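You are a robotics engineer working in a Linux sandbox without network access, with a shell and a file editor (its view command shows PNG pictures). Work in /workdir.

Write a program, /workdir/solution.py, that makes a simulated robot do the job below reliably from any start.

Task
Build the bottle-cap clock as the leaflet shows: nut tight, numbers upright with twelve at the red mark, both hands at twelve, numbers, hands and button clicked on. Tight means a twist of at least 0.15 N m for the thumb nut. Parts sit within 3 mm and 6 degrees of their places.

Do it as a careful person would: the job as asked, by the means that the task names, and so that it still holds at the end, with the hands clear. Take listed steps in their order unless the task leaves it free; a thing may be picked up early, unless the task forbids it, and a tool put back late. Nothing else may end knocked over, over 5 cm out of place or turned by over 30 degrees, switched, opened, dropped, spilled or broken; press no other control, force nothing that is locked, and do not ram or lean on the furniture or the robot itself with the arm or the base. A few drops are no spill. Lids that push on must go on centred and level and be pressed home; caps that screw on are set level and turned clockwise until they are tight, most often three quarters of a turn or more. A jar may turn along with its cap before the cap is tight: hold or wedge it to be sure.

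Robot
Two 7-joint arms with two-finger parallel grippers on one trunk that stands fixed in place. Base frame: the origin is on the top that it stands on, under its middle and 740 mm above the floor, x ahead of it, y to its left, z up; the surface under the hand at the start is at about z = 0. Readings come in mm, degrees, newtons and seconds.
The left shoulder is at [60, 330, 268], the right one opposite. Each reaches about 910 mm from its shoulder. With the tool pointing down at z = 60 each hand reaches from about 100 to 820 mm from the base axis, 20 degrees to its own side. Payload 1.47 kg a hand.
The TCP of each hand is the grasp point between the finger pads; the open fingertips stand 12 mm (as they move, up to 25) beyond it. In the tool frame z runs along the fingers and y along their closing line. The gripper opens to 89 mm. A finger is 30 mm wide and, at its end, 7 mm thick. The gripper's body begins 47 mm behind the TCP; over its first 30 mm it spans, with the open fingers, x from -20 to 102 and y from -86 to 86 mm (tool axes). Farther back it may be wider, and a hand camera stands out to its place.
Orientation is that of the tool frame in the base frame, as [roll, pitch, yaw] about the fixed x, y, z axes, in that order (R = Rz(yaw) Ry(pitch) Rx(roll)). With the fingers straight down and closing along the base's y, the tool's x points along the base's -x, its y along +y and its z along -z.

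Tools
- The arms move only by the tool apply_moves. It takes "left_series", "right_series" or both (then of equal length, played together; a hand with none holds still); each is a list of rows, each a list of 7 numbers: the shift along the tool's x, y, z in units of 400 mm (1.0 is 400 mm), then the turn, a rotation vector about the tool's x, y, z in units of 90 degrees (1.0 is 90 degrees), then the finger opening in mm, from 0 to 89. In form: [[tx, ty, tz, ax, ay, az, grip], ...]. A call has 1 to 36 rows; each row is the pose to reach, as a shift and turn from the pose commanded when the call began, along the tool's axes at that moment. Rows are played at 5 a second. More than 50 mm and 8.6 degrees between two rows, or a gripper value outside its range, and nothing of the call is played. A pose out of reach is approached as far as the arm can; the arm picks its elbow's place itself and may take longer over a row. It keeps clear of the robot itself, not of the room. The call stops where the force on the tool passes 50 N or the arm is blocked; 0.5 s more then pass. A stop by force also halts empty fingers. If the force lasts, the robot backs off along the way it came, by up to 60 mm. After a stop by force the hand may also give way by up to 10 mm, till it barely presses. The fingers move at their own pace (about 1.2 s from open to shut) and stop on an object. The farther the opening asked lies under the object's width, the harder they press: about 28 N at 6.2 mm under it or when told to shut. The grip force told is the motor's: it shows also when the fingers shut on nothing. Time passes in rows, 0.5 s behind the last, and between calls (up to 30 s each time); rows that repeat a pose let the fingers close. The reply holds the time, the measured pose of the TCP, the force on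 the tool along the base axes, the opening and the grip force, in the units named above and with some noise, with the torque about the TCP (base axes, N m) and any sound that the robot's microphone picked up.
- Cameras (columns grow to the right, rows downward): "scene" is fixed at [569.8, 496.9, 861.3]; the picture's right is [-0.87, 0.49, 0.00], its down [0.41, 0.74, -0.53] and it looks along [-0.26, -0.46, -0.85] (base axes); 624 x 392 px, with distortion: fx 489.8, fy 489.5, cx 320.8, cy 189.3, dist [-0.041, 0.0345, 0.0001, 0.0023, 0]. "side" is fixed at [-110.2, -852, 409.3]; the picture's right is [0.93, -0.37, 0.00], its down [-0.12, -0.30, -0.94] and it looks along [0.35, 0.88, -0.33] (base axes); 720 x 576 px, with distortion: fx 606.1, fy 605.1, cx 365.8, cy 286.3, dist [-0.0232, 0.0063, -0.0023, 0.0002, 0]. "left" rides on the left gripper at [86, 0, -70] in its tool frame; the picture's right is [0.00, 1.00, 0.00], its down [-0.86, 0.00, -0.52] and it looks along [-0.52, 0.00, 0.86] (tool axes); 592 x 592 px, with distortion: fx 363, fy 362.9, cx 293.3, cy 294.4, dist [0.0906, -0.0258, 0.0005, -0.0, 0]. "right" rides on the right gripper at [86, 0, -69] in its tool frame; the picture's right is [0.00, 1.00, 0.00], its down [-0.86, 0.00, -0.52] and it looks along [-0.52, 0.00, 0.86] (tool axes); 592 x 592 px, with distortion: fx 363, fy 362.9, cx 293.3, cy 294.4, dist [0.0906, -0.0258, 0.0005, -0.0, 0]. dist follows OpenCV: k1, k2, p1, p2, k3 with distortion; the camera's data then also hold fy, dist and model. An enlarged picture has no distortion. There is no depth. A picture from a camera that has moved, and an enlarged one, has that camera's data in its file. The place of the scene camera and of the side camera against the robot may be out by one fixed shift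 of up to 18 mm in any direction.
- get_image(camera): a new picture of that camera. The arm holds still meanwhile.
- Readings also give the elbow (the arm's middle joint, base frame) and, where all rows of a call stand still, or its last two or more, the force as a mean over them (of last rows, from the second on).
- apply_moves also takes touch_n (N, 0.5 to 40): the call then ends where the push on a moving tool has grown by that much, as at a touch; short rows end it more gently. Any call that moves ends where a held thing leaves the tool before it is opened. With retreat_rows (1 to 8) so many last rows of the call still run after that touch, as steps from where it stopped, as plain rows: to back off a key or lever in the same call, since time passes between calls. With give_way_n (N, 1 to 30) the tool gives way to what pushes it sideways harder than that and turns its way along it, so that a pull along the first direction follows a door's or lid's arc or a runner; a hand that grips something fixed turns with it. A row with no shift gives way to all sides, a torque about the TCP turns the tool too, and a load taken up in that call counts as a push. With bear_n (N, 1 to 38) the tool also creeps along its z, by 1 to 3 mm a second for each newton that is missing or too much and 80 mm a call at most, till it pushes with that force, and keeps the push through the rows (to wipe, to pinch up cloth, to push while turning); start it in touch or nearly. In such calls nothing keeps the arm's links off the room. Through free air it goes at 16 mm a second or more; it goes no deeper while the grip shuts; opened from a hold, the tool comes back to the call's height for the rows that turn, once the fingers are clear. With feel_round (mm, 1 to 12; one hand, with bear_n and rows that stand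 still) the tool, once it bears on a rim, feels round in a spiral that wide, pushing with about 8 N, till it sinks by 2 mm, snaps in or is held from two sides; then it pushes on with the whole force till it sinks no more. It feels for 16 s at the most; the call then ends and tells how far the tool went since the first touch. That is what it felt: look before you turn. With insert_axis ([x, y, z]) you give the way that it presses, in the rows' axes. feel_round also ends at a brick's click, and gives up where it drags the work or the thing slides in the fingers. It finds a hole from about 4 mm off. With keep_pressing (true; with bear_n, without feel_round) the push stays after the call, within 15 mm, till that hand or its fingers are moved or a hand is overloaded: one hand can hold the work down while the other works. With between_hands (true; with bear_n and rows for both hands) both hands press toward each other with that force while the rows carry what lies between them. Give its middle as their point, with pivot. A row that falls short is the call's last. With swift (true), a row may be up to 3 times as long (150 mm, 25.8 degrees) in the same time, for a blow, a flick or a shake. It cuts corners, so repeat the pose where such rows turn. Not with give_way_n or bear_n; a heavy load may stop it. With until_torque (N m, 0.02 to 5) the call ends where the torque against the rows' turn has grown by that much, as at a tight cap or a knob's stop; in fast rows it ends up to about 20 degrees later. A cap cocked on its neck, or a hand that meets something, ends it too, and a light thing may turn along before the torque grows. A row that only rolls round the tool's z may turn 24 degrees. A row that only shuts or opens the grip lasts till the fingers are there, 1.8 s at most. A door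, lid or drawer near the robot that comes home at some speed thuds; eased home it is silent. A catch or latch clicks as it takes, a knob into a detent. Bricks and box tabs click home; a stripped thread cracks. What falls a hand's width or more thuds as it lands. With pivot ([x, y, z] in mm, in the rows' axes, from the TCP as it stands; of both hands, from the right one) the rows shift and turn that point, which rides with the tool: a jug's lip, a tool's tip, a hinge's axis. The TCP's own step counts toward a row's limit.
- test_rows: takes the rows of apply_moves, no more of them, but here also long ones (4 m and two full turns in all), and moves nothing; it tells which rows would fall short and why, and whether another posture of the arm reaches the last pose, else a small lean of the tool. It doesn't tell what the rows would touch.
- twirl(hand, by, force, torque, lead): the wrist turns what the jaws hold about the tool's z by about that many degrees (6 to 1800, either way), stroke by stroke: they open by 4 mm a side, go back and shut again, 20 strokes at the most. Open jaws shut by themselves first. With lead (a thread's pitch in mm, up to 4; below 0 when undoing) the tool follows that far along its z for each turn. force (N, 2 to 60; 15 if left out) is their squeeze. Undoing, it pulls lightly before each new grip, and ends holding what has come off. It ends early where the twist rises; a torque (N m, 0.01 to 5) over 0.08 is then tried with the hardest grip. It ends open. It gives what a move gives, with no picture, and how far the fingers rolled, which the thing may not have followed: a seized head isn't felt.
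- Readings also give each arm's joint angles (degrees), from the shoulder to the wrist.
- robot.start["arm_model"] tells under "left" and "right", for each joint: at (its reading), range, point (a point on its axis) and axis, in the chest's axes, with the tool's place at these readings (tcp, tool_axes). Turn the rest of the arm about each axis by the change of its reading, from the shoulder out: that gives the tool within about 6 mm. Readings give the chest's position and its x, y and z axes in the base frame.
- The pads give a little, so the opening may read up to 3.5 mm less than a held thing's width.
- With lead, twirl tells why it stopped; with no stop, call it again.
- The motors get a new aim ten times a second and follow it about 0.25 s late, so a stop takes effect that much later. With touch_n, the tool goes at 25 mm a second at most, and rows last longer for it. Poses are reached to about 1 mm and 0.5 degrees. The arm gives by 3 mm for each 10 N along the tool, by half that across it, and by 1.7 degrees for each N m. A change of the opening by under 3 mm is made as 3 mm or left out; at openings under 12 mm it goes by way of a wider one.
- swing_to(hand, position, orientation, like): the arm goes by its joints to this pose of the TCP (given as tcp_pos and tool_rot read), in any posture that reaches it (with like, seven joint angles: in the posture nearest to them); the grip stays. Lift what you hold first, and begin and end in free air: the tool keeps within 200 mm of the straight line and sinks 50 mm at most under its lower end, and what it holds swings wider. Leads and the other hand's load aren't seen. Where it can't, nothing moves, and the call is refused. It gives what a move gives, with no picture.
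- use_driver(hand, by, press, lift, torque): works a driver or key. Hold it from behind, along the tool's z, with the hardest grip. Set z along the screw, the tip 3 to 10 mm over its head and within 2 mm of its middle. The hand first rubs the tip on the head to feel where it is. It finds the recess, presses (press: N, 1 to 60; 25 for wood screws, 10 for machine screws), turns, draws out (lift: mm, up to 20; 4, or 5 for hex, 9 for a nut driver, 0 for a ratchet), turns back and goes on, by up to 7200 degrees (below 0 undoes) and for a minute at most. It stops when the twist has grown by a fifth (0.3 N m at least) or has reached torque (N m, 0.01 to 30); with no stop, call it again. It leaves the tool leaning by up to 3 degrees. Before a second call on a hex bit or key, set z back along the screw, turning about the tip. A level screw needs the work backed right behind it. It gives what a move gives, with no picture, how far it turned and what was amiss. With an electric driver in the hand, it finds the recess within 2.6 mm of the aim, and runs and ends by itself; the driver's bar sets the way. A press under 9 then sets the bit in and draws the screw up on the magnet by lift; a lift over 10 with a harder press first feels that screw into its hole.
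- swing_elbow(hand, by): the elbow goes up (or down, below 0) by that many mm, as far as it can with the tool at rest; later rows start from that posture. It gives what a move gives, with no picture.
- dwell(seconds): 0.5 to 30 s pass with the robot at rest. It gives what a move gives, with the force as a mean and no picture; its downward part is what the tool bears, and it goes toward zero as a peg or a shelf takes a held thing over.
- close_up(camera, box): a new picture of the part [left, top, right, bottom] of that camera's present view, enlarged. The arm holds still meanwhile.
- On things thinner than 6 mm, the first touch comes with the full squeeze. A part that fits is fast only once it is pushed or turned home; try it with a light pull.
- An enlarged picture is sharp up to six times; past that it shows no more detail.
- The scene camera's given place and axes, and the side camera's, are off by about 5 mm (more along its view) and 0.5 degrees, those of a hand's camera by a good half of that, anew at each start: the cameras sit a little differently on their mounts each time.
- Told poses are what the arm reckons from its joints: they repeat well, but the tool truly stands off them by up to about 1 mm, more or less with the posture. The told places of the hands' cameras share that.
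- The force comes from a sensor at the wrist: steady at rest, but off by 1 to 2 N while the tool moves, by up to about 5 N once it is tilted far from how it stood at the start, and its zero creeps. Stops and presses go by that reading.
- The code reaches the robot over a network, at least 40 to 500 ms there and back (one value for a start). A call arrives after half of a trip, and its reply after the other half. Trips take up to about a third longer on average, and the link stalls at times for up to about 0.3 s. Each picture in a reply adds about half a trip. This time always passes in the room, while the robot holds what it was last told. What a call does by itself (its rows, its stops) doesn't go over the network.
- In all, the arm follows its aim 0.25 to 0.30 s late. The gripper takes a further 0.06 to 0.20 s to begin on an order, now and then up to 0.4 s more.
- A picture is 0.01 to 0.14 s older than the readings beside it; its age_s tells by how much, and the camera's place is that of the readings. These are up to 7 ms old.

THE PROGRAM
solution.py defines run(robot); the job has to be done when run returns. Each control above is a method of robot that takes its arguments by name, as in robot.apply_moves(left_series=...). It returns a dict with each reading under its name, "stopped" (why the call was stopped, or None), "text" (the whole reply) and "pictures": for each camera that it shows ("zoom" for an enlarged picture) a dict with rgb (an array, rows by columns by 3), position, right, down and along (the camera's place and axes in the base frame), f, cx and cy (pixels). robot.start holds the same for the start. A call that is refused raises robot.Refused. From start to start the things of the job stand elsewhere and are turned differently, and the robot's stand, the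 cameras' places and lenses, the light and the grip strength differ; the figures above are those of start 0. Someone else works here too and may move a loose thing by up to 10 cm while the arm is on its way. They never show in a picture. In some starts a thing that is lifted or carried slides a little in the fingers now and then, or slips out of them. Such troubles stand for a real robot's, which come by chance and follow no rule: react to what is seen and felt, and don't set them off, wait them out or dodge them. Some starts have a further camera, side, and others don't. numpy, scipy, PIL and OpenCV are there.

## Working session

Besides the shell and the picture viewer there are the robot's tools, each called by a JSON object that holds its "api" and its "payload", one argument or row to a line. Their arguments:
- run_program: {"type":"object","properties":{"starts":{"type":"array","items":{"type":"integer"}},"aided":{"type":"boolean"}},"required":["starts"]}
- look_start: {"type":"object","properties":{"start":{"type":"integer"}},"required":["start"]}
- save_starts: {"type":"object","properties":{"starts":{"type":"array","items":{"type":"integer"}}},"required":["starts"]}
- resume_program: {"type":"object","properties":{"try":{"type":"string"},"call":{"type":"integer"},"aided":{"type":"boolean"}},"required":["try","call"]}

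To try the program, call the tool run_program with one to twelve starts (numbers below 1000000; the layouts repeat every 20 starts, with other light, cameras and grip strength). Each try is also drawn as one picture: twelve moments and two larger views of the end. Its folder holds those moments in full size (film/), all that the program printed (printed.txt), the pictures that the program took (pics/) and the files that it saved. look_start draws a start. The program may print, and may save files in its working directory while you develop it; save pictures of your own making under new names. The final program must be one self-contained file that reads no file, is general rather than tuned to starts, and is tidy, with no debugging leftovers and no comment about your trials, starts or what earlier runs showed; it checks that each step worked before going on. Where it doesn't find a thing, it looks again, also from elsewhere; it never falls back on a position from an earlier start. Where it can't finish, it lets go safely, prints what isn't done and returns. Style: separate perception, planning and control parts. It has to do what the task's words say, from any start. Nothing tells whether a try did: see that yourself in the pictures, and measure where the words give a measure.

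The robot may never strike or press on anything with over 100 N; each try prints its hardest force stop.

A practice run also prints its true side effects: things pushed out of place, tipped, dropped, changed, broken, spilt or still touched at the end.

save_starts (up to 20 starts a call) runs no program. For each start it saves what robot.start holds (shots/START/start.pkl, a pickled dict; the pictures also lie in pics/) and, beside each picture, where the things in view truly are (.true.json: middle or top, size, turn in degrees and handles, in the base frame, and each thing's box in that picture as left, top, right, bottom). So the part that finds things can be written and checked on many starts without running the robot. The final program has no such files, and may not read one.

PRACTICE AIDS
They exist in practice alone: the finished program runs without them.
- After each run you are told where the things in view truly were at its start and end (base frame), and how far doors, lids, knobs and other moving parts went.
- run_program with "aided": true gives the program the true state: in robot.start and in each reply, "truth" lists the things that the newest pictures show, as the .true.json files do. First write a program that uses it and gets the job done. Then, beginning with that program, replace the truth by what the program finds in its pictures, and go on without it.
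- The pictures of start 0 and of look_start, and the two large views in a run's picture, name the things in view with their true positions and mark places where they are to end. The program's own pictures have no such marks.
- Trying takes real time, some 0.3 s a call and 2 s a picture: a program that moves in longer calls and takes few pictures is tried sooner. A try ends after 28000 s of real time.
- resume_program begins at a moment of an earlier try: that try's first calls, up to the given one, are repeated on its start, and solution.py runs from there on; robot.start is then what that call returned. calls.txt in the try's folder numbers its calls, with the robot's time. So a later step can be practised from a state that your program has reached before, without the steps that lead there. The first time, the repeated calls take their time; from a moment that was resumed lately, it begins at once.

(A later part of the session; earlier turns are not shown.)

{"api": "resume_program", "payload": {
  "try": "025_start40",
  "call": 576
}}

```text
start 40: the program ran to its end; ended at 1196 s after 108 calls; force stops 0; side effects: none; picture: runs/029_start40/film.png
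truly, at the start (base frame, mm): clock movement middle [99.0, 153.0, 29.0], turned -100.0 degrees; clock face board middle [394.0, 296.0, 42.0], turned -98.0 degrees; steel washer middle [445.0, -140.0, 21.0], turned -90.0 degrees; number cap middle [184.0, -187.0, 26.0], turned -58.0 degrees; number cap middle [202.0, -236.0, 26.0], turned -95.0 degrees; number cap middle [220.0, -285.0, 26.0], turned -65.0 degrees; number cap middle [239.0, -334.0, 26.0], turned -40.0 degrees; number cap middle [233.0, -169.0, 26.0], turned -80.0 degrees; number cap middle [251.0, -218.0, 26.0], turned -52.0 degrees; number cap middle [269.0, -267.0, 26.0], turned -102.0 degrees; number cap middle [287.0, -316.0, 26.0], turned -62.0 degrees; number cap middle [281.0, -151.0, 26.0], turned -85.0 degrees; number cap middle [300.0, -200.0, 26.0], turned -46.0 degrees; number cap middle [318.0, -249.0, 26.0], turned -76.0 degrees; number cap middle [336.0, -297.0, 26.0], turned -35.0 degrees; thumb nut middle [525.0, -51.0, 5.0], turned -140.0 degrees
truly, at the end (base frame, mm): clock movement middle [357.0, 50.0, 41.0], turned -91.0 degrees; clock face board middle [345.0, 50.0, 35.0], turned -90.0 degrees; steel washer middle [345.0, 50.0, 34.0], turned -67.0 degrees; number cap middle [274.0, 91.0, 40.0], turned -90.0 degrees; number cap middle [386.0, -20.0, 40.0], turned -90.0 degrees; number cap middle [416.0, 92.0, 40.0], turned -90.0 degrees; number cap middle [304.0, -21.0, 40.0], turned -89.0 degrees; number cap middle [344.0, 132.0, 40.0], turned -90.0 degrees; number cap middle [427.0, 51.0, 40.0], turned -90.0 degrees; number cap middle [274.0, 9.0, 40.0], turned -90.0 degrees; number cap middle [416.0, 10.0, 40.0], turned -90.0 degrees; number cap middle [345.0,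 -32.0, 40.0], turned -90.0 degrees; number cap middle [385.0, 122.0, 40.0], turned -90.0 degrees; number cap middle [263.0, 50.0, 40.0], turned -89.0 degrees; number cap middle [303.0, 121.0, 40.0], turned -90.0 degrees; thumb nut middle [345.0, 50.0, 39.0], turned 160.0 degrees
Not fitted: button.
```

```bash
cd /workdir; grep 'RES\|Error\|PRINT\|offset\|STEP' runs/029*/log.txt
```

```text
STEP 18 hour hand after call 576 real 472
  offset hour hand [0.56, 2.41, 1.04, -0.12]
  offset hour hand [0.56, 2.41, 1.04, -0.12]
RES 2 [-1.3, 0.8, 3.7] 81.2 8.6 0.1 False
RES 3 [-1.5, 1.3, 6.0] 81.0 3.5 10.9 False
RES 4 [-1.0, 2.3, 8.6] 81.1 3.5 10.5 False
RES 5 [-1.6, 3.4, 11.2] 81.1 3.5 10.8 False
RES 6 [-2.2, 4.4, 14.1] 81.1 3.5 10.3 False
RES 7 [-2.8, 5.6, 16.6] 81.1 3.5 10.7 False
RES 8 [-3.4, 6.6, 19.3] 81.0 3.5 11.1 False
RES 9 [-3.9, 7.6, 22.0] 81.0 3.5 11.7 False
RES 10 [-3.9, 7.6, 21.8] 81.0 3.5 10.6 False
RES 11 [-4.4, 8.7, 24.6] 80.9 3.5 10.4 False
RES 12 [-5.0, 9.8, 27.2] 80.9 3.5 10.9 False
RES 13 [-4.9, 9.9, 27.6] 79.9 3.1 11.2 True
  offset hour hand [0.62, 2.59, 1.15, 0.06]
  offset hour hand [0.2, 0.68, 0.4, -0.28]
STEP 19 minute hand after call 625 real 521
  offset minute hand [0.68, 2.45, 3.6, -0.05]
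  offset minute hand [0.68, 2.45, 3.6, -0.05]
RES 2 [-1.4, -1.2, 3.9] 92.0 8.6 0.1 False
RES 3 [-1.4, -0.5, 5.4] 91.9 8.6 0.1 False
RES 4 [-2.1, -1.2, 7.5] 91.9 8.6 0.0 False
RES 5 [-2.1, -3.5, 9.6] 91.3 3.5 11.0 False
RES 6 [-3.4, -4.5, 11.0] 91.3 3.5 11.6 False
RES 7 [-4.1, -5.5, 13.1] 91.3 3.5 11.6 False
RES 8 [-4.9, -6.4, 15.3] 91.3 3.5 11.7 False
RES 9 [-5.6, -7.4, 17.6] 91.3 3.5 11.3 False
RES 10 [-6.1, -8.3, 19.6] 91.3 3.5 11.2 False
RES 11 [-6.1, -8.4, 19.8] 90.4 3.5 11.3 True
  offset minute hand [0.42, 2.51, 3.62, -0.19]
  offset minute hand [0.14, 0.14, 0.54, -2.94]
PRINT Not fitted: button.
```

```bash
cd /workdir && cat dev/opt.json && wc -l src/* && cat dev/build.sh dev/res.sh dev/log.py && cat dev/exp_press2.py
```

```text
{"resume": "/workdir/runs/025_start40/state18.pkl", "stop": 20, "attrs": {}}   233 src/p0_geometry.py
   270 src/p1_kit.py
   247 src/p2_vision.py
   294 src/p3_finding.py
   440 src/p4_planning.py
   194 src/p5_control.py
   312 src/p6_looking.py
   206 src/p7_handling.py
   223 src/p8_job.py
  2419 total
#!/bin/bash
# build.sh [dev files...]  -> solution.py
cd /workdir; cat src/p*.py "$@" > solution.py; python3 -m py_compile solution.py && wc -l solution.py
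#!/bin/bash
# res.sh run step [stop] : prepare a resume; prints the try and call
d=$(ls -d /workdir/runs/$1*); s=$(printf %02d $2)
echo "{\"resume\":\"$d/state$s.pkl\",\"stop\":${3:-99}}" > /workdir/dev/opt.json
/workdir/dev/build.sh dev/log.py; basename $d; grep "^STEP $2 " $d/log.txt


# ---- development logging (not part of the final program) ----
import pickle as _pk, time as _tm, traceback as _tb, os as _os, json as _js, builtins as _bi
_LOG=open('log.txt','a'); _N=[0]; _T0=_tm.time(); _CALLS=[0]; _LASTV=[None]
def L(*a):
    _bi.print(*[np.round(x,2).tolist() if isinstance(x,np.ndarray) else (round(float(x),2) if isinstance(x,(float,np.floating)) else x) for x in a],file=_LOG,flush=True)
def print(*a): L('PRINT',*a); _bi.print(*a)
def P6(p): return None if p is None else np.r_[place_of(p),yaw_of(p),tilt_of(p)]
def _wrap(owner,name):
    def deco(f):
        old=owner[name] if isinstance(owner,dict) else getattr(owner,name)
        def new(*a,**k): return f(old,*a,**k)
        if isinstance(owner,dict): owner[name]=new
        else: setattr(owner,name,new)
    return deco
_G=globals()
@_wrap(Arm,'note')
def _(old,self,reply):
    old(self,reply)
    extra=[l for l in reply['text'].split('\n') if not l.startswith(('left_','right_','chest','time_s')) and 'joints allow' not in l and l.strip() and not l.startswith('truth')]
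    if reply is not self.robot.start: L('   ',self.side[0],'#%d'%_CALLS[0],reply['time_s'],np.r_[place_of(self.tool),yaw_of(self.tool),180-tilt_of(self.tool)].round(1),'w',self.width,'F',self.force,*[e.replace('; the commanded pose now lies on the row\'s line, as far along as the tool got','').replace('the force on the tool changed by as much as was asked','TOUCH')[:330] for e in extra])
@_wrap(Arm,'look')
def _(old,self,point=None,size=None):
    v=old(self,point,size); _N[0]+=1; v.n=_N[0]
    _pk.dump(dict(rgb=v.rgb.astype(np.uint8),f=v.focal,cx=v.centre[0],cy=v.centre[1],position=v.told[:3,3],right=v.told[:3,0],down=v.told[:3,1],along=v.told[:3,2],tcp=place_of(v.tool),R=v.tool[:3,:3],w=self.width,offset=self.lens.offset,cast=self.lens.cast,side=self.side),open(f'v{v.n:03d}.pkl','wb'))
    L('    view',v.n,self.side[0],'#%d'%_CALLS[0]); _LASTV[0]=v
    return v
@_wrap(Arm,'rehearse')
def _(old,self,poses):
    r=old(self,poses)
    if 'fall short' in r: L('    cannot play',P6(poses[-1]),re.sub(r'row [0-9, ]+ \(|; it does with.*','',r.replace('\n',' '))[:200])
    return r
@_wrap(_G,'pose_in_fingers')
def _(old,view,part,guess,middle):
    _QUIET[0]=1
    try: pose,shown=old(view,part,guess,middle)
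    finally: _QUIET[0]=0
    d=six_of(inverse(view.tool)@pose@inverse(guess)@view.tool); m=carry(inverse(view.tool),middle)
    L('  held' if length(d[3:])<3.5 else '  SLID',part.name,'v',view.n,P6(pose),'tool d',np.r_[carry(motion(d),m)-m,d[3:]],'shown',shown)
    SHOW(view,[(part.shape,pose)]+([(part.label,pose)] if part.label else []))
    return pose,shown
def SHOW(v,items,tag=''):
    im=np.clip(v.rgb[:,:,::-1]*1.2,0,255).astype(np.uint8).copy()
    for shape,pose in items:
        for q in edges_in_sight(v,shape,pose,(),False)[1]: cv2.circle(im,(int(q[0]*16),int(q[1]*16)),14,(255,0,255),-1,cv2.LINE_AA,4)
    cv2.imwrite(f'o{getattr(v,"n",0):03d}{tag}.jpg',im)
_QUIET=[0]
@_wrap(_G,'refine')
def _(old,views,part,guess,spread,reach,others=()):
    pose,shown=old(views,part,guess,spread,reach,others)
    if not _QUIET[0]:
        L('  refine',part.name,'v',[getattr(v,'n',0) for v in views],P6(pose),'d',six_of(inverse(guess)@pose),'shown',shown)
        if len(views)==1: SHOW(views[0],[(part.shape,pose)]+([(part.label,pose)] if part.label else []))
    return pose,shown
@_wrap(_G,'pose_from_blobs')
def _(old,blobs,part,others):
    _QUIET[0]=1; t=_tm.process_time()
    try: pose=old(blobs,part,others)
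    finally: _QUIET[0]=0
    L('  blobs',part.name,[b.view.n for b in blobs],P6(pose),'cpu',_tm.process_time()-t)
    for b in blobs: SHOW(b.view,[(part.shape,pose)] if pose is not None else [])
    return pose
@_wrap(_G,'agreement')
def _(old,views,shape,pose,paint=None,others=()):
    r=old(views,shape,pose,paint,others)
    name={id(CRADLE.shape):'cradle',id(DIAL.shape):'dial',id(SHAFT):'shaft'}.get(id(shape))
    if name:
        L('  agree',name,[getattr(v,'n',0) for v in views],P6(pose),r)
        for v in views: SHOW(v,[(shape,pose)])
    return r
@_wrap(_G,'calibrate')
def _(old,views,*a):
    r=old(views,*a); L('  lens',six_of(views[0].lens.offset),views[0].lens.cast); return r
@_wrap(_G,'find_large')
def _(old,views,thing,*a):
    r=old(views,thing,*a); L('  large',thing.name,P6(r)); return r
@_wrap(_G,'read_tray')
def _(old,view,tray,caps):
    r=old(view,tray,caps); L('  tray',P6(tray),{c.number:P6(p).round().tolist()[:4] for c,p in r.items()}); SHOW(view,[(TRAY.shape,tray)]+[(c.label,p) for c,p in r.items()]); return r
@_wrap(Handler,'plan')
def _(old,self,part,*a):
    t=_tm.process_time(); r=old(self,part,*a); s=self.bench.poses[part]
    tl=lambda p: np.r_[place_of(p),yaw_of(p),180-tilt_of(p)].round(1)
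    L('  plan',part.name,*(('L' if r.chain.foot[1]>0 else 'R','grasp',tl(s@r.grasp),'to',tl(r.target@r.grasp),'part',P6(r.target),'room',r.room,'hold',place_of(inverse(r.grasp))) if r else ('NONE',)),'cpu',_tm.process_time()-t); return r
@_wrap(Builder,'offset')
def _(old,self,part):
    r=old(self,part)
    if r[0]<20: L('  offset',part.name,np.array(r))
    return r
for _n in ('take','insert','tighten','aim','press_home','confirm','let_go','search','locate','set_down','check_load','measure_shaft','look_over'):
    if hasattr(Builder,_n):
        @_wrap(Builder,_n)
        def _(old,self,*a,_n=_n):
            L(' >',_n,*[x.name if isinstance(x,Thing) else x for x in a if isinstance(x,Thing) or (isinstance(x,np.ndarray) and x.ndim==1)]); return old(self,*a)
class _Proxy:
    def __init__(s,robot): s._r=robot; s.start=robot.start; s.Refused=robot.Refused
    def __getattr__(s,name):
        f=getattr(s._r,name)
        def call(**k):
            _CALLS[0]+=1
            try: s.last=f(**k)
            except s.Refused as e: L('    REFUSED',name,str(e)[:300]); raise
            return s.last
        return call
def _kit(): return {t.name:t for t in (CRADLE,STRIP,TRAY,*LEAFLET)}
class _Pk(_pk.Pickler):
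    def persistent_id(s,o):
        if isinstance(o,Thing): return o.name
        if isinstance(o,_Proxy): return '@robot'
def _save(b,i):
    for v in b.overviews: v._paints={}
    _Pk(open(f'state{i:02d}.pkl','wb')).dump(dict(b=b.__dict__,i=i,calls=_CALLS[0]))
def _load(path,robot):
    class U(_pk.Unpickler):
        def persistent_load(s,k): return robot if k=='@robot' else _kit()[k]
        def find_class(s,m,n): return _G[n] if n in _G and isinstance(_G[n],type) and not m.startswith(('numpy','scipy')) else super().find_class(m,n)
    return U(open(path,'rb')).load()
class _Pk2(_Pk):
    def reducer_override(s,o):
        if isinstance(o,type) and _G.get(o.__name__) is o and o.__module__==Arm.__module__: return (_bi.eval,('__KIT__["%s"]'%o.__name__,))
        return NotImplemented
_bi.__KIT__=_G; _Pk=_Pk2
_STATE=[None]; _OPT=_js.load(open('/workdir/dev/opt.json')) if _os.path.exists('/workdir/dev/opt.json') else {}
@_wrap(Builder,'__init__')
def _(old,self,robot):
    if 'left' in robot.start.get('pictures',{}): return old(self,robot)
    st=_STATE[0]=_load(_OPT['resume'],robot); self.__dict__.update(st['b']); _CALLS[0]=st['calls']
    for k,v in _OPT.get('attrs',{}).items(): self.__dict__.setdefault(k,eval(v))
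@_wrap(Builder,'steps')
def _(old,self):
    for i,step in enumerate(old(self)):
        if _STATE[0] and i<_STATE[0]['i']: continue
        if i>=_OPT.get('stop',99): return
        L('STEP',i,getattr(step,'__name__',None) or step.args[0].name,'after call',_CALLS[0],'real',round(_tm.time()-_T0))
        try: _save(self,i)
        except Exception: L(_tb.format_exc())
        yield step
@_wrap(_G,'run')
def _(old,robot):
    try: old(_Proxy(robot))
    except Exception: L(_tb.format_exc()); _bi.print(_tb.format_exc()[-600:])
    L('real',_tm.time()-_T0,'calls',_CALLS[0],'views',_N[0])
@_wrap(Builder,'__init__')
def _(old,self,robot):
    old(self,robot)
    for k,v in list(self.last_seen.items()):
        if np.shape(v)==(3,): self.last_seen[k]=frame(v)
def _press(self,force):
    touch=self.aim
    if _OPT.get('recommand'): self.opening=self.width+0.3
    for k in range(2,14):
        p=shift(z=-k)@touch
        self.note(self.robot.apply_moves(**self.rows([p,p,p]))); self.aim=p
        L('RES',k,self.force,self.tool[2,3],self.width,self.reply[self.side+'_finger_force'],self.clicked)
        if self.clicked or self.force[2]>42: break
    self.play([touch],2)
Arm.press=_press
```

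```bash
cd /workdir && cat src/p8_job.py
```

```text
# ---------------------------------------------------------------------------
# The job: the steps of the leaflet
# ---------------------------------------------------------------------------

LEAFLET = [MOVEMENT, DIAL, WASHER, NUT, *CAPS, HOUR_HAND, MINUTE_HAND, BUTTON]
NUT_TORQUE = 0.25
TRIES = 8


class Builder(Handler):
    def __init__(self, robot):
        super().__init__(robot)
        self.shaft_seen_by = None

    def steps(self):
        yield self.get_bearings
        for part in LEAFLET:
            if part is WASHER:
                yield self.take_stock
            yield functools.partial(self.fit, part)
        yield self.look_over

    def carry_out(self, step):
        """Does a step; after a setback the arm lets go and begins the step anew."""
        self.clicked = False
        for self.setbacks in range(TRIES):
            try:
                if self.setbacks:
                    self.let_go()
                return step()
            except Missing:
                raise
            except (Trouble, self.arm.robot.Refused) as trouble:
                print(f"Setback: {trouble}.")
        raise Trouble(f"a step failed {TRIES} times")

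    def fit(self, part):
        """Gets a part from wherever it is into its seat and makes it fast."""
        bench = self.bench
        if part not in bench.poses or (part is DIAL and part not in self.last_seen):
            self.search(part)
            self.last_seen[part] = bench.poses[part]
        if not self.sits(part):
            self.insert(part, self.fetch(part))
            if part is NUT and (inverse(bench.seat(NUT)) @ self.arm.tool @ self.arm.load.hold)[2, 3] < 2.5:
                self.reject_nut()
            if part is BUTTON:
                self.arm.press(12)
            self.release()
        if part is NUT:
            self.tighten()
        elif part in (*CAPS, *HANDS, BUTTON):
            self.click(part)
        self.confirm(part)
        bench.fitted.append(part)
        if part in (MOVEMENT, DIAL, NUT):
            self.shaft_seen_by = None

    def offset(self, part):
        """How far a part is from its seat: aside, above, tilted and turned."""
        pose = inverse(self.bench.seat(part)) @ self.bench.poses[part]
        return length(pose[:2, 3]), pose[2, 3], tilt_of(pose), wrap(yaw_of(pose), part.period)

    def sits(self, part):
        """Whether the part lies in its seat, if not yet fast."""
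        aside, above, tilt, turned = self.offset(part)
        most_turn = 4 if part in (MOVEMENT, DIAL) else 20 if part in CAPS else 180
        return aside < 2.5 and -2.5 < above < SEATS[part].slack + 1.5 and tilt < 12 and abs(turned) <= most_turn

    def fetch(self, part):
        """Takes the part so that it can go into its seat, and tells by what it is to be turned there.

        A part that lies awry, or out of reach of such a grasp, is first set down on the bare table.
        """
        bench = self.bench
        for _ in range(6):
            source, seat = bench.poses[part], bench.seat(part)
            upright = tilt_of(source) < 5 or part is WASHER
            plan = upright and self.plan(part, fixed_targets(part, seat), 3.5)
            if plan:
                if part not in (MOVEMENT, *CAPS) and self.shaft_seen_by is not self.arm:
                    self.measure_shaft()
                    self.shaft_seen_by = self.arm
                self.take(part, plan)
                return turn(z=yaw_of(inverse(seat) @ plan.target))
            self.put_aside(part, place_of((source + seat) / 2 if upright else source))
        raise Trouble(f"the {part.name} does not come to lie upright")

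    def inspect(self, part, spread):
        """Measures a part in its seat from where the camera stands, or else from another side."""
        bench = self.bench
        guess = bench.poses[part]
        near = length(place_of(self.arm.tool) - place_of(guess)) < 130 + part.size / 2
        pose = self.see(part, guess, spread, 3) if near else None
        if pose is None:
            self.withdraw(25 * near)
            self.go_look(carry(guess, part.middle), CLOSE_HEIGHT + part.size / 2, 60)
            pose = self.see(part, guess, spread, 3)
        if pose is None:
            self.forget(part, guess)
            raise Trouble(f"the {part.name} does not show in its seat")
        bench.poses[part] = pose
        return pose

    def over_seat(self, part, height):
        """The part's pose, set level and centred at a height over its seat."""
        return shift(z=height) @ self.bench.seat(part) @ turn(z=self.offset(part)[3])

    def tighten(self):
        """Screws the nut down until the wrist feels that it is tight."""
        arm, bench = self.arm, self.bench
        idle = 0
        for _ in range(8):
            height = self.offset(NUT)[1]
            self.reach_round(NUT, self.over_seat(NUT, max(height, 0)))
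            idle += height < 1.5
            if idle > 2:
                self.take_nut_off()
            start = arm.tool[2, 3]
            tight = arm.screw(1800, NUT_TORQUE)
            bench.poses[NUT] = self.over_seat(NUT, max(height + arm.tool[2, 3] - start, 0))
            if tight:
                self.withdraw()
                self.freshen()
                return
            self.inspect(NUT, (0.3, 0.3, 3, 1, 1, 10))
        raise Trouble("the nut does not become tight")

    def take_nut_off(self):
        """Grips a nut that spins freely on the washer, so that it is set aside and then turned over."""
        arm, bench = self.arm, self.bench
        pose = bench.poses.pop(NUT)
        spot = bench.free_spots(NUT, place_of(pose), 1)[0]
        arm.load = Load(NUT, NUT.width, inverse(arm.tool) @ pose, frame(spot, pose[:3, :3]))
        arm.set_fingers(NUT.width - SQUEEZE)
        self.reject_nut()

    def reject_nut(self):
        """The thread only bites with the nut the right way up."""
        load = self.arm.load
        load.hold, load.source = NUT.turned_over(load.hold), NUT.turned_over(load.source)
        raise Trouble("the nut does not catch the thread this way up")

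    def aim(self, part):
        """Twists a cap or a hand in its seat until it points to twelve, and brings it down to its catch."""
        arm, bench = self.arm, self.bench
        for _ in range(5):
            self.inspect(part, (0.7, 0.7, 3, 4, 4, 6))
            if not self.sits(part):
                raise Trouble(f"the {part.name} does not sit in its place")
            _, above, _, turned = self.offset(part)
            if abs(turned) < 2.5 and above < 3.5:
                return
            pose = self.over_seat(part, above)
            self.reach_round(part, pose)
            grasp = inverse(pose) @ arm.aim
            arm.set_fingers(part.width - SQUEEZE)
            arm.move(pose @ turn(z=-turned) @ grasp, pace=2)
            arm.feel_to(bench.seat(part) @ grasp, TOUCH, pace=1.5)
            bench.poses[part] = arm.tool @ inverse(grasp)
            arm.set_fingers(part.width + GRASP_ROOM)
        raise Trouble(f"the {part.name} does not stay at twelve")

    def click(self, part):
        """Makes sure that a part points the right way and presses it home, unless it has clicked already."""
        for force in (24, 32):
            if part is not BUTTON:
                self.aim(part)
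            if not self.clicked:
                self.press_home(part, force)
            if self.clicked:
                return
        raise Trouble(f"the {part.name} does not click")

    def confirm(self, part):
        """Checks by a picture that the part is where it belongs."""
        arm, bench = self.arm, self.bench
        if arm.aim[2, 3] < 150:
            self.withdraw(max(SEATS[part].mouth, 20) if part is not DIAL else 70)
        if part in (MOVEMENT, DIAL, *CAPS):
            self.inspect(part, (1.5, 1.5, 1, 1, 1, 3))
        else:
            self.go_look(place_of(bench.poses[part]), CLOSE_HEIGHT)
            self.check_base()
            bench.poses[part] = self.over_seat(part, 0)
            self.inspect(part, (0.3, 0.3, 3, 2, 2, 10))
        aside, above, tilt, turned = self.offset(part)
        if aside > 3 or abs(above) > 2 or tilt > 6 or (abs(turned) > 4 and part.period == 360):
            raise Trouble(f"the {part.name} is {aside:.1f} mm aside, {above:.1f} mm high and turned by {turned:.0f} degrees")

    def look_over(self):
        """Checks in one last view that all the parts are still in place."""
        bench = self.bench
        self.go_look(carry(bench.poses[DIAL], DIAL.middle), 130)
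        self.check_base()
        view = self.arm.look(carry(bench.poses[DIAL], DIAL.middle), 220)
        for part in (*CAPS, *HANDS, BUTTON):
            if refine([view], part, bench.poses[part], (1, 1, 0.3, 0, 0, 2), 1, bench.obstacles(part))[1] < 0.3:
                print(f"The {part.name} does not show clearly in the last view.")

    def stand_clear(self):
        for arm in self.arms.values():
            self.park(arm)


def run(robot):
    builder = Builder(robot)
    try:
        for step in builder.steps():
            builder.carry_out(step)
        closing = [builder.stand_clear]
    except Trouble as trouble:
        print(f"Giving up: {trouble}.")
        closing = [builder.let_go, builder.stand_clear]
    for action in closing:
        try:
            action()
        except (Trouble, robot.Refused) as trouble:
            print(f"While clearing the hands: {trouble}.")
    undone = [part.name for part in LEAFLET if part not in builder.bench.fitted]
    print(f"Not fitted: {', '.join(undone)}." if undone else "The clock is built.")
```

```bash
cd /workdir && cat src/p7_handling.py
```

```text
# ---------------------------------------------------------------------------
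# Control: taking a part up, carrying it and putting it down
# ---------------------------------------------------------------------------

SQUEEZE, LIFT, TOUCH = 8.0, 14.0, 3.5
NUDGES = [np.zeros(3)] * 2 + [radius * heading(angle) for radius, first in ((0.7, 0), (1.5, 45))
                              for angle in range(first, 360, 90)]


def way_out(tool):
    """The direction nearest to up in which open fingers pass by what is between them."""
    return unit(UP - tool[:3, 1] * tool[2, 1])


class Handler(Crew):
    def __init__(self, robot):
        super().__init__(robot)
        self.setbacks = 0

    def plan(self, part, targets, most_effort):
        """The best plan that an arm can follow, or None; its arm is set to work.

        For every second setback of the present step one plan is passed over.
        """
        source = shift(z=part.graze) @ self.bench.poses[part]
        refused, chosen = [], []
        for plan in plan_moves(self.chains, part, source, targets, self.bench.obstacles(part), most_effort):
            ends = source @ plan.grasp, plan.target @ plan.grasp
            if all(chain is not plan.chain or wrists_apart(end, tool) for chain, tool in refused for end in ends):
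                self.use(plan.chain)
                out_of_reach = [(plan.chain, end) for end in ends if self.arm.way_to(shift(z=HOVER) @ end) is None]
                refused += out_of_reach
                chosen += [] if out_of_reach else [plan]
                if len(chosen) > self.setbacks // 2 or len(refused) > 10:
                    break
        if not chosen:
            return None
        self.use(chosen[-1].chain)
        self.calibrate()
        return chosen[-1]

    def take(self, part, plan):
        """Goes over the part, makes sure that it is still there, grips it and lifts it."""
        arm, bench = self.arm, self.bench
        source = bench.poses[part]
        out = way_out(source @ plan.grasp)
        arm.opening = plan.grip.width + plan.room
        arm.travel(frame(out * (2 * HOVER if part is DIAL else HOVER)) @ source @ plan.grasp, self.obstacles())
        spread = (2, 2, 0.3, 0, 0, 3) if tilt_of(source) < 1 else (1, 1, 1, 1, 1, 1)
        seen = self.see(part, source, spread, 3)
        if seen is None:
            self.forget(part, source)
            raise Trouble(f"the {part.name} is no longer where it was")
        grasp = seen @ plan.grasp
        bench.poses[part] = seen
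        arm.move(frame(out * min(plan.grip.band[1] + 8, 20)) @ grasp)
        blocked = arm.feel_to(grasp, TOUCH, pace=1.5 if part.graze else 3) > 1.5 + part.graze
        self.forget(part, seen)
        if blocked:
            raise Trouble(f"the fingers met something on their way to the {part.name}")
        arm.load, self.clicked = Load(part, plan.grip.width, inverse(arm.tool) @ seen, seen), False
        arm.set_fingers(plan.grip.width - SQUEEZE)
        self.check_grip()
        arm.move(frame(out * LIFT) @ arm.aim, pace=8)

    def check_grip(self):
        arm = self.arm
        part = arm.load.part
        self.last_seen[part] = arm.tool @ arm.load.hold
        if not arm.is_holding():
            arm.load = None
            raise Trouble(f"the {part.name} is not in the fingers; they read {arm.width} mm")

    def check_load(self):
        """Measures how the part sits in the fingers."""
        arm, load = self.arm, self.arm.load
        self.check_grip()
        guess = arm.tool @ load.hold
        view = arm.look(carry(guess, load.part.middle), 1.15 * load.part.size + 16)
        pose, shown = pose_in_fingers(view, load.part, guess, carry(arm.tool, (0, 0, fingertip(arm.width) - 3)))
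        if shown < WELL_SEEN:
            raise Trouble(f"the {load.part.name} does not sit in the fingers as it was taken")
        load.hold = inverse(arm.tool) @ pose

    def bring(self, pose):
        """Carries the load to this pose of its own."""
        self.arm.travel(pose @ inverse(self.arm.load.hold), self.obstacles())
        self.check_load()

    def release(self):
        """Opens the fingers a little; the part is taken to stay where it is."""
        arm, load = self.arm, self.arm.load
        self.bench.poses[load.part] = arm.tool @ load.hold
        arm.load = None
        arm.set_fingers(max(load.width, arm.width) + RELEASE_ROOM)

    def withdraw(self, by=HOVER):
        self.arm.move(frame(way_out(self.arm.aim) * by) @ self.arm.aim, pace=15)

    def set_down(self, pose):
        """From above, lowers the load to a pose or until it touches, and leaves it there."""
        arm, part = self.arm, self.arm.load.part
        arm.feel_to(pose @ inverse(arm.load.hold), TOUCH)
        self.release()
        self.forget(part, pose)
        self.withdraw()

    def put_aside(self, part, point):
        """Sets a part down on the bare table near a point, more upright than it lay if need be."""
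        bench = self.bench
        spots = bench.free_spots(part, point)
        plans = (self.plan(part, resting_targets(part, spots, *way), 5)
                 for way in ways_to_rest(part, tilt_of(bench.poses[part])))
        plan = next(filter(None, plans), None)
        if not plan:
            self.forget(part, bench.poses[part])
            raise Trouble(f"no grasp of the {part.name} is clear")
        self.take(part, plan)
        self.bring(shift(z=20) @ plan.target)
        self.set_down(plan.target)
        if not self.locate(part, carry(plan.target, part.middle)):
            self.search(part)

    def insert(self, part, spin):
        """Lowers the load into its seat, turned by spin; where it catches, tries again a little aside."""
        arm, seat = self.arm, SEATS[part]
        self.bring(shift(z=seat.mouth + 4 + part.size / 8) @ self.bench.seat(part) @ spin)
        if part is not DIAL:
            self.check_base()
        for nudge in NUDGES:
            goal = frame(nudge) @ self.bench.seat(part) @ spin @ inverse(arm.load.hold)
            arm.move(shift(z=seat.mouth + 2) @ goal, pace=5)
            arm.feel_to(shift(z=seat.drop - 0.5) @ goal, TOUCH, pace=1.5)
            self.check_grip()
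            if arm.tool[2, 3] - goal[2, 3] < seat.slack:
                return
            arm.move(shift(z=seat.mouth + 4) @ goal, pace=5)
            self.check_load()
        raise Trouble(f"the {part.name} catches above its seat")

    def upright_grasp(self, part, pose):
        """The tool's pose, straight down and turned as little as may be, for a part in its seat.

        On a cap the fingers close toward the shaft, where there are no neighbours.
        """
        seat = self.bench.seat(part)
        step = 180 if part.period == 360 else part.period
        yaw = yaw_of(seat) + bearing(peg_place(part.number)) + 90 if part.number else yaw_of(pose @ part.grips[0].holds[0])
        yaw += step * round(wrap(yaw_of(self.arm.aim) - yaw) / step)
        return pointing_down((*seat[:2, 3], pose[2, 3] + (0 if part.number else 1.5) + fingertip(part.width)), yaw)

    def reach_round(self, part, pose):
        """Puts the open fingers on both sides of a part in its seat."""
        arm, grasp = self.arm, self.upright_grasp(part, pose)
        arm.opening = part.width + GRASP_ROOM
        distance, angle = gap_between(arm.aim, grasp)
        if distance > 4 or angle > 10:
            self.come_over(shift(z=15) @ grasp)
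        if arm.feel_to(grasp, TOUCH) > 2:
            raise Trouble(f"the fingers met something beside the {part.name}")

    def come_over(self, tool):
        """Goes to a pose over the board; from near by it only rises first."""
        arm = self.arm
        if length(place_of(arm.aim) - place_of(tool)) > 60 or gap_between(arm.aim, tool)[1] > 45:
            arm.travel(tool, self.obstacles())
        else:
            self.withdraw(max(tool[2, 3] - arm.aim[2, 3], 0))
            arm.move(tool, pace=15)

    def press_home(self, part, force):
        """Presses on the top of a part in its seat with the fingertips, which keep clear of the shaft."""
        arm = self.arm
        opening = 7.5 if part in HANDS else 0.0
        top = place_of(self.bench.seat(part)) + UP * (part.corners[:, 2].max() + fingertip(opening))
        tool = pointing_down(top, yaw_of(arm.aim))
        self.come_over(shift(z=7) @ tool)
        arm.set_fingers(opening)
        if arm.feel_to(shift(z=-1) @ tool, TOUCH, pace=1.5) > 5:
            raise Trouble(f"the {part.name} stands too high to be pressed home")
        arm.press(force)
        arm.move(shift(z=2.5) @ arm.aim, pace=2.5)
        arm.set_fingers(part.width + GRASP_ROOM)
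        arm.move(shift(z=7) @ tool, pace=5)

    def let_go(self):
        """Frees the working arm: puts its load back where it came from and rises."""
        arm = self.arm
        arm.wait()
        arm.reckon()
        if arm.load and not arm.is_holding():
            self.forget(arm.load.part, arm.tool @ arm.load.hold)
            arm.load = None
        if arm.load and self.clicked:
            self.release()
        if arm.load:
            source = arm.load.source
            self.withdraw(max(0, 100 - arm.aim[2, 3]))
            arm.travel(shift(z=HOVER) @ source @ inverse(arm.load.hold), self.obstacles())
            self.set_down(source)
        elif arm.aim[2, 3] < 130:
            arm.set_fingers(arm.width + RELEASE_ROOM)
            self.withdraw(50)
        self.freshen()
```

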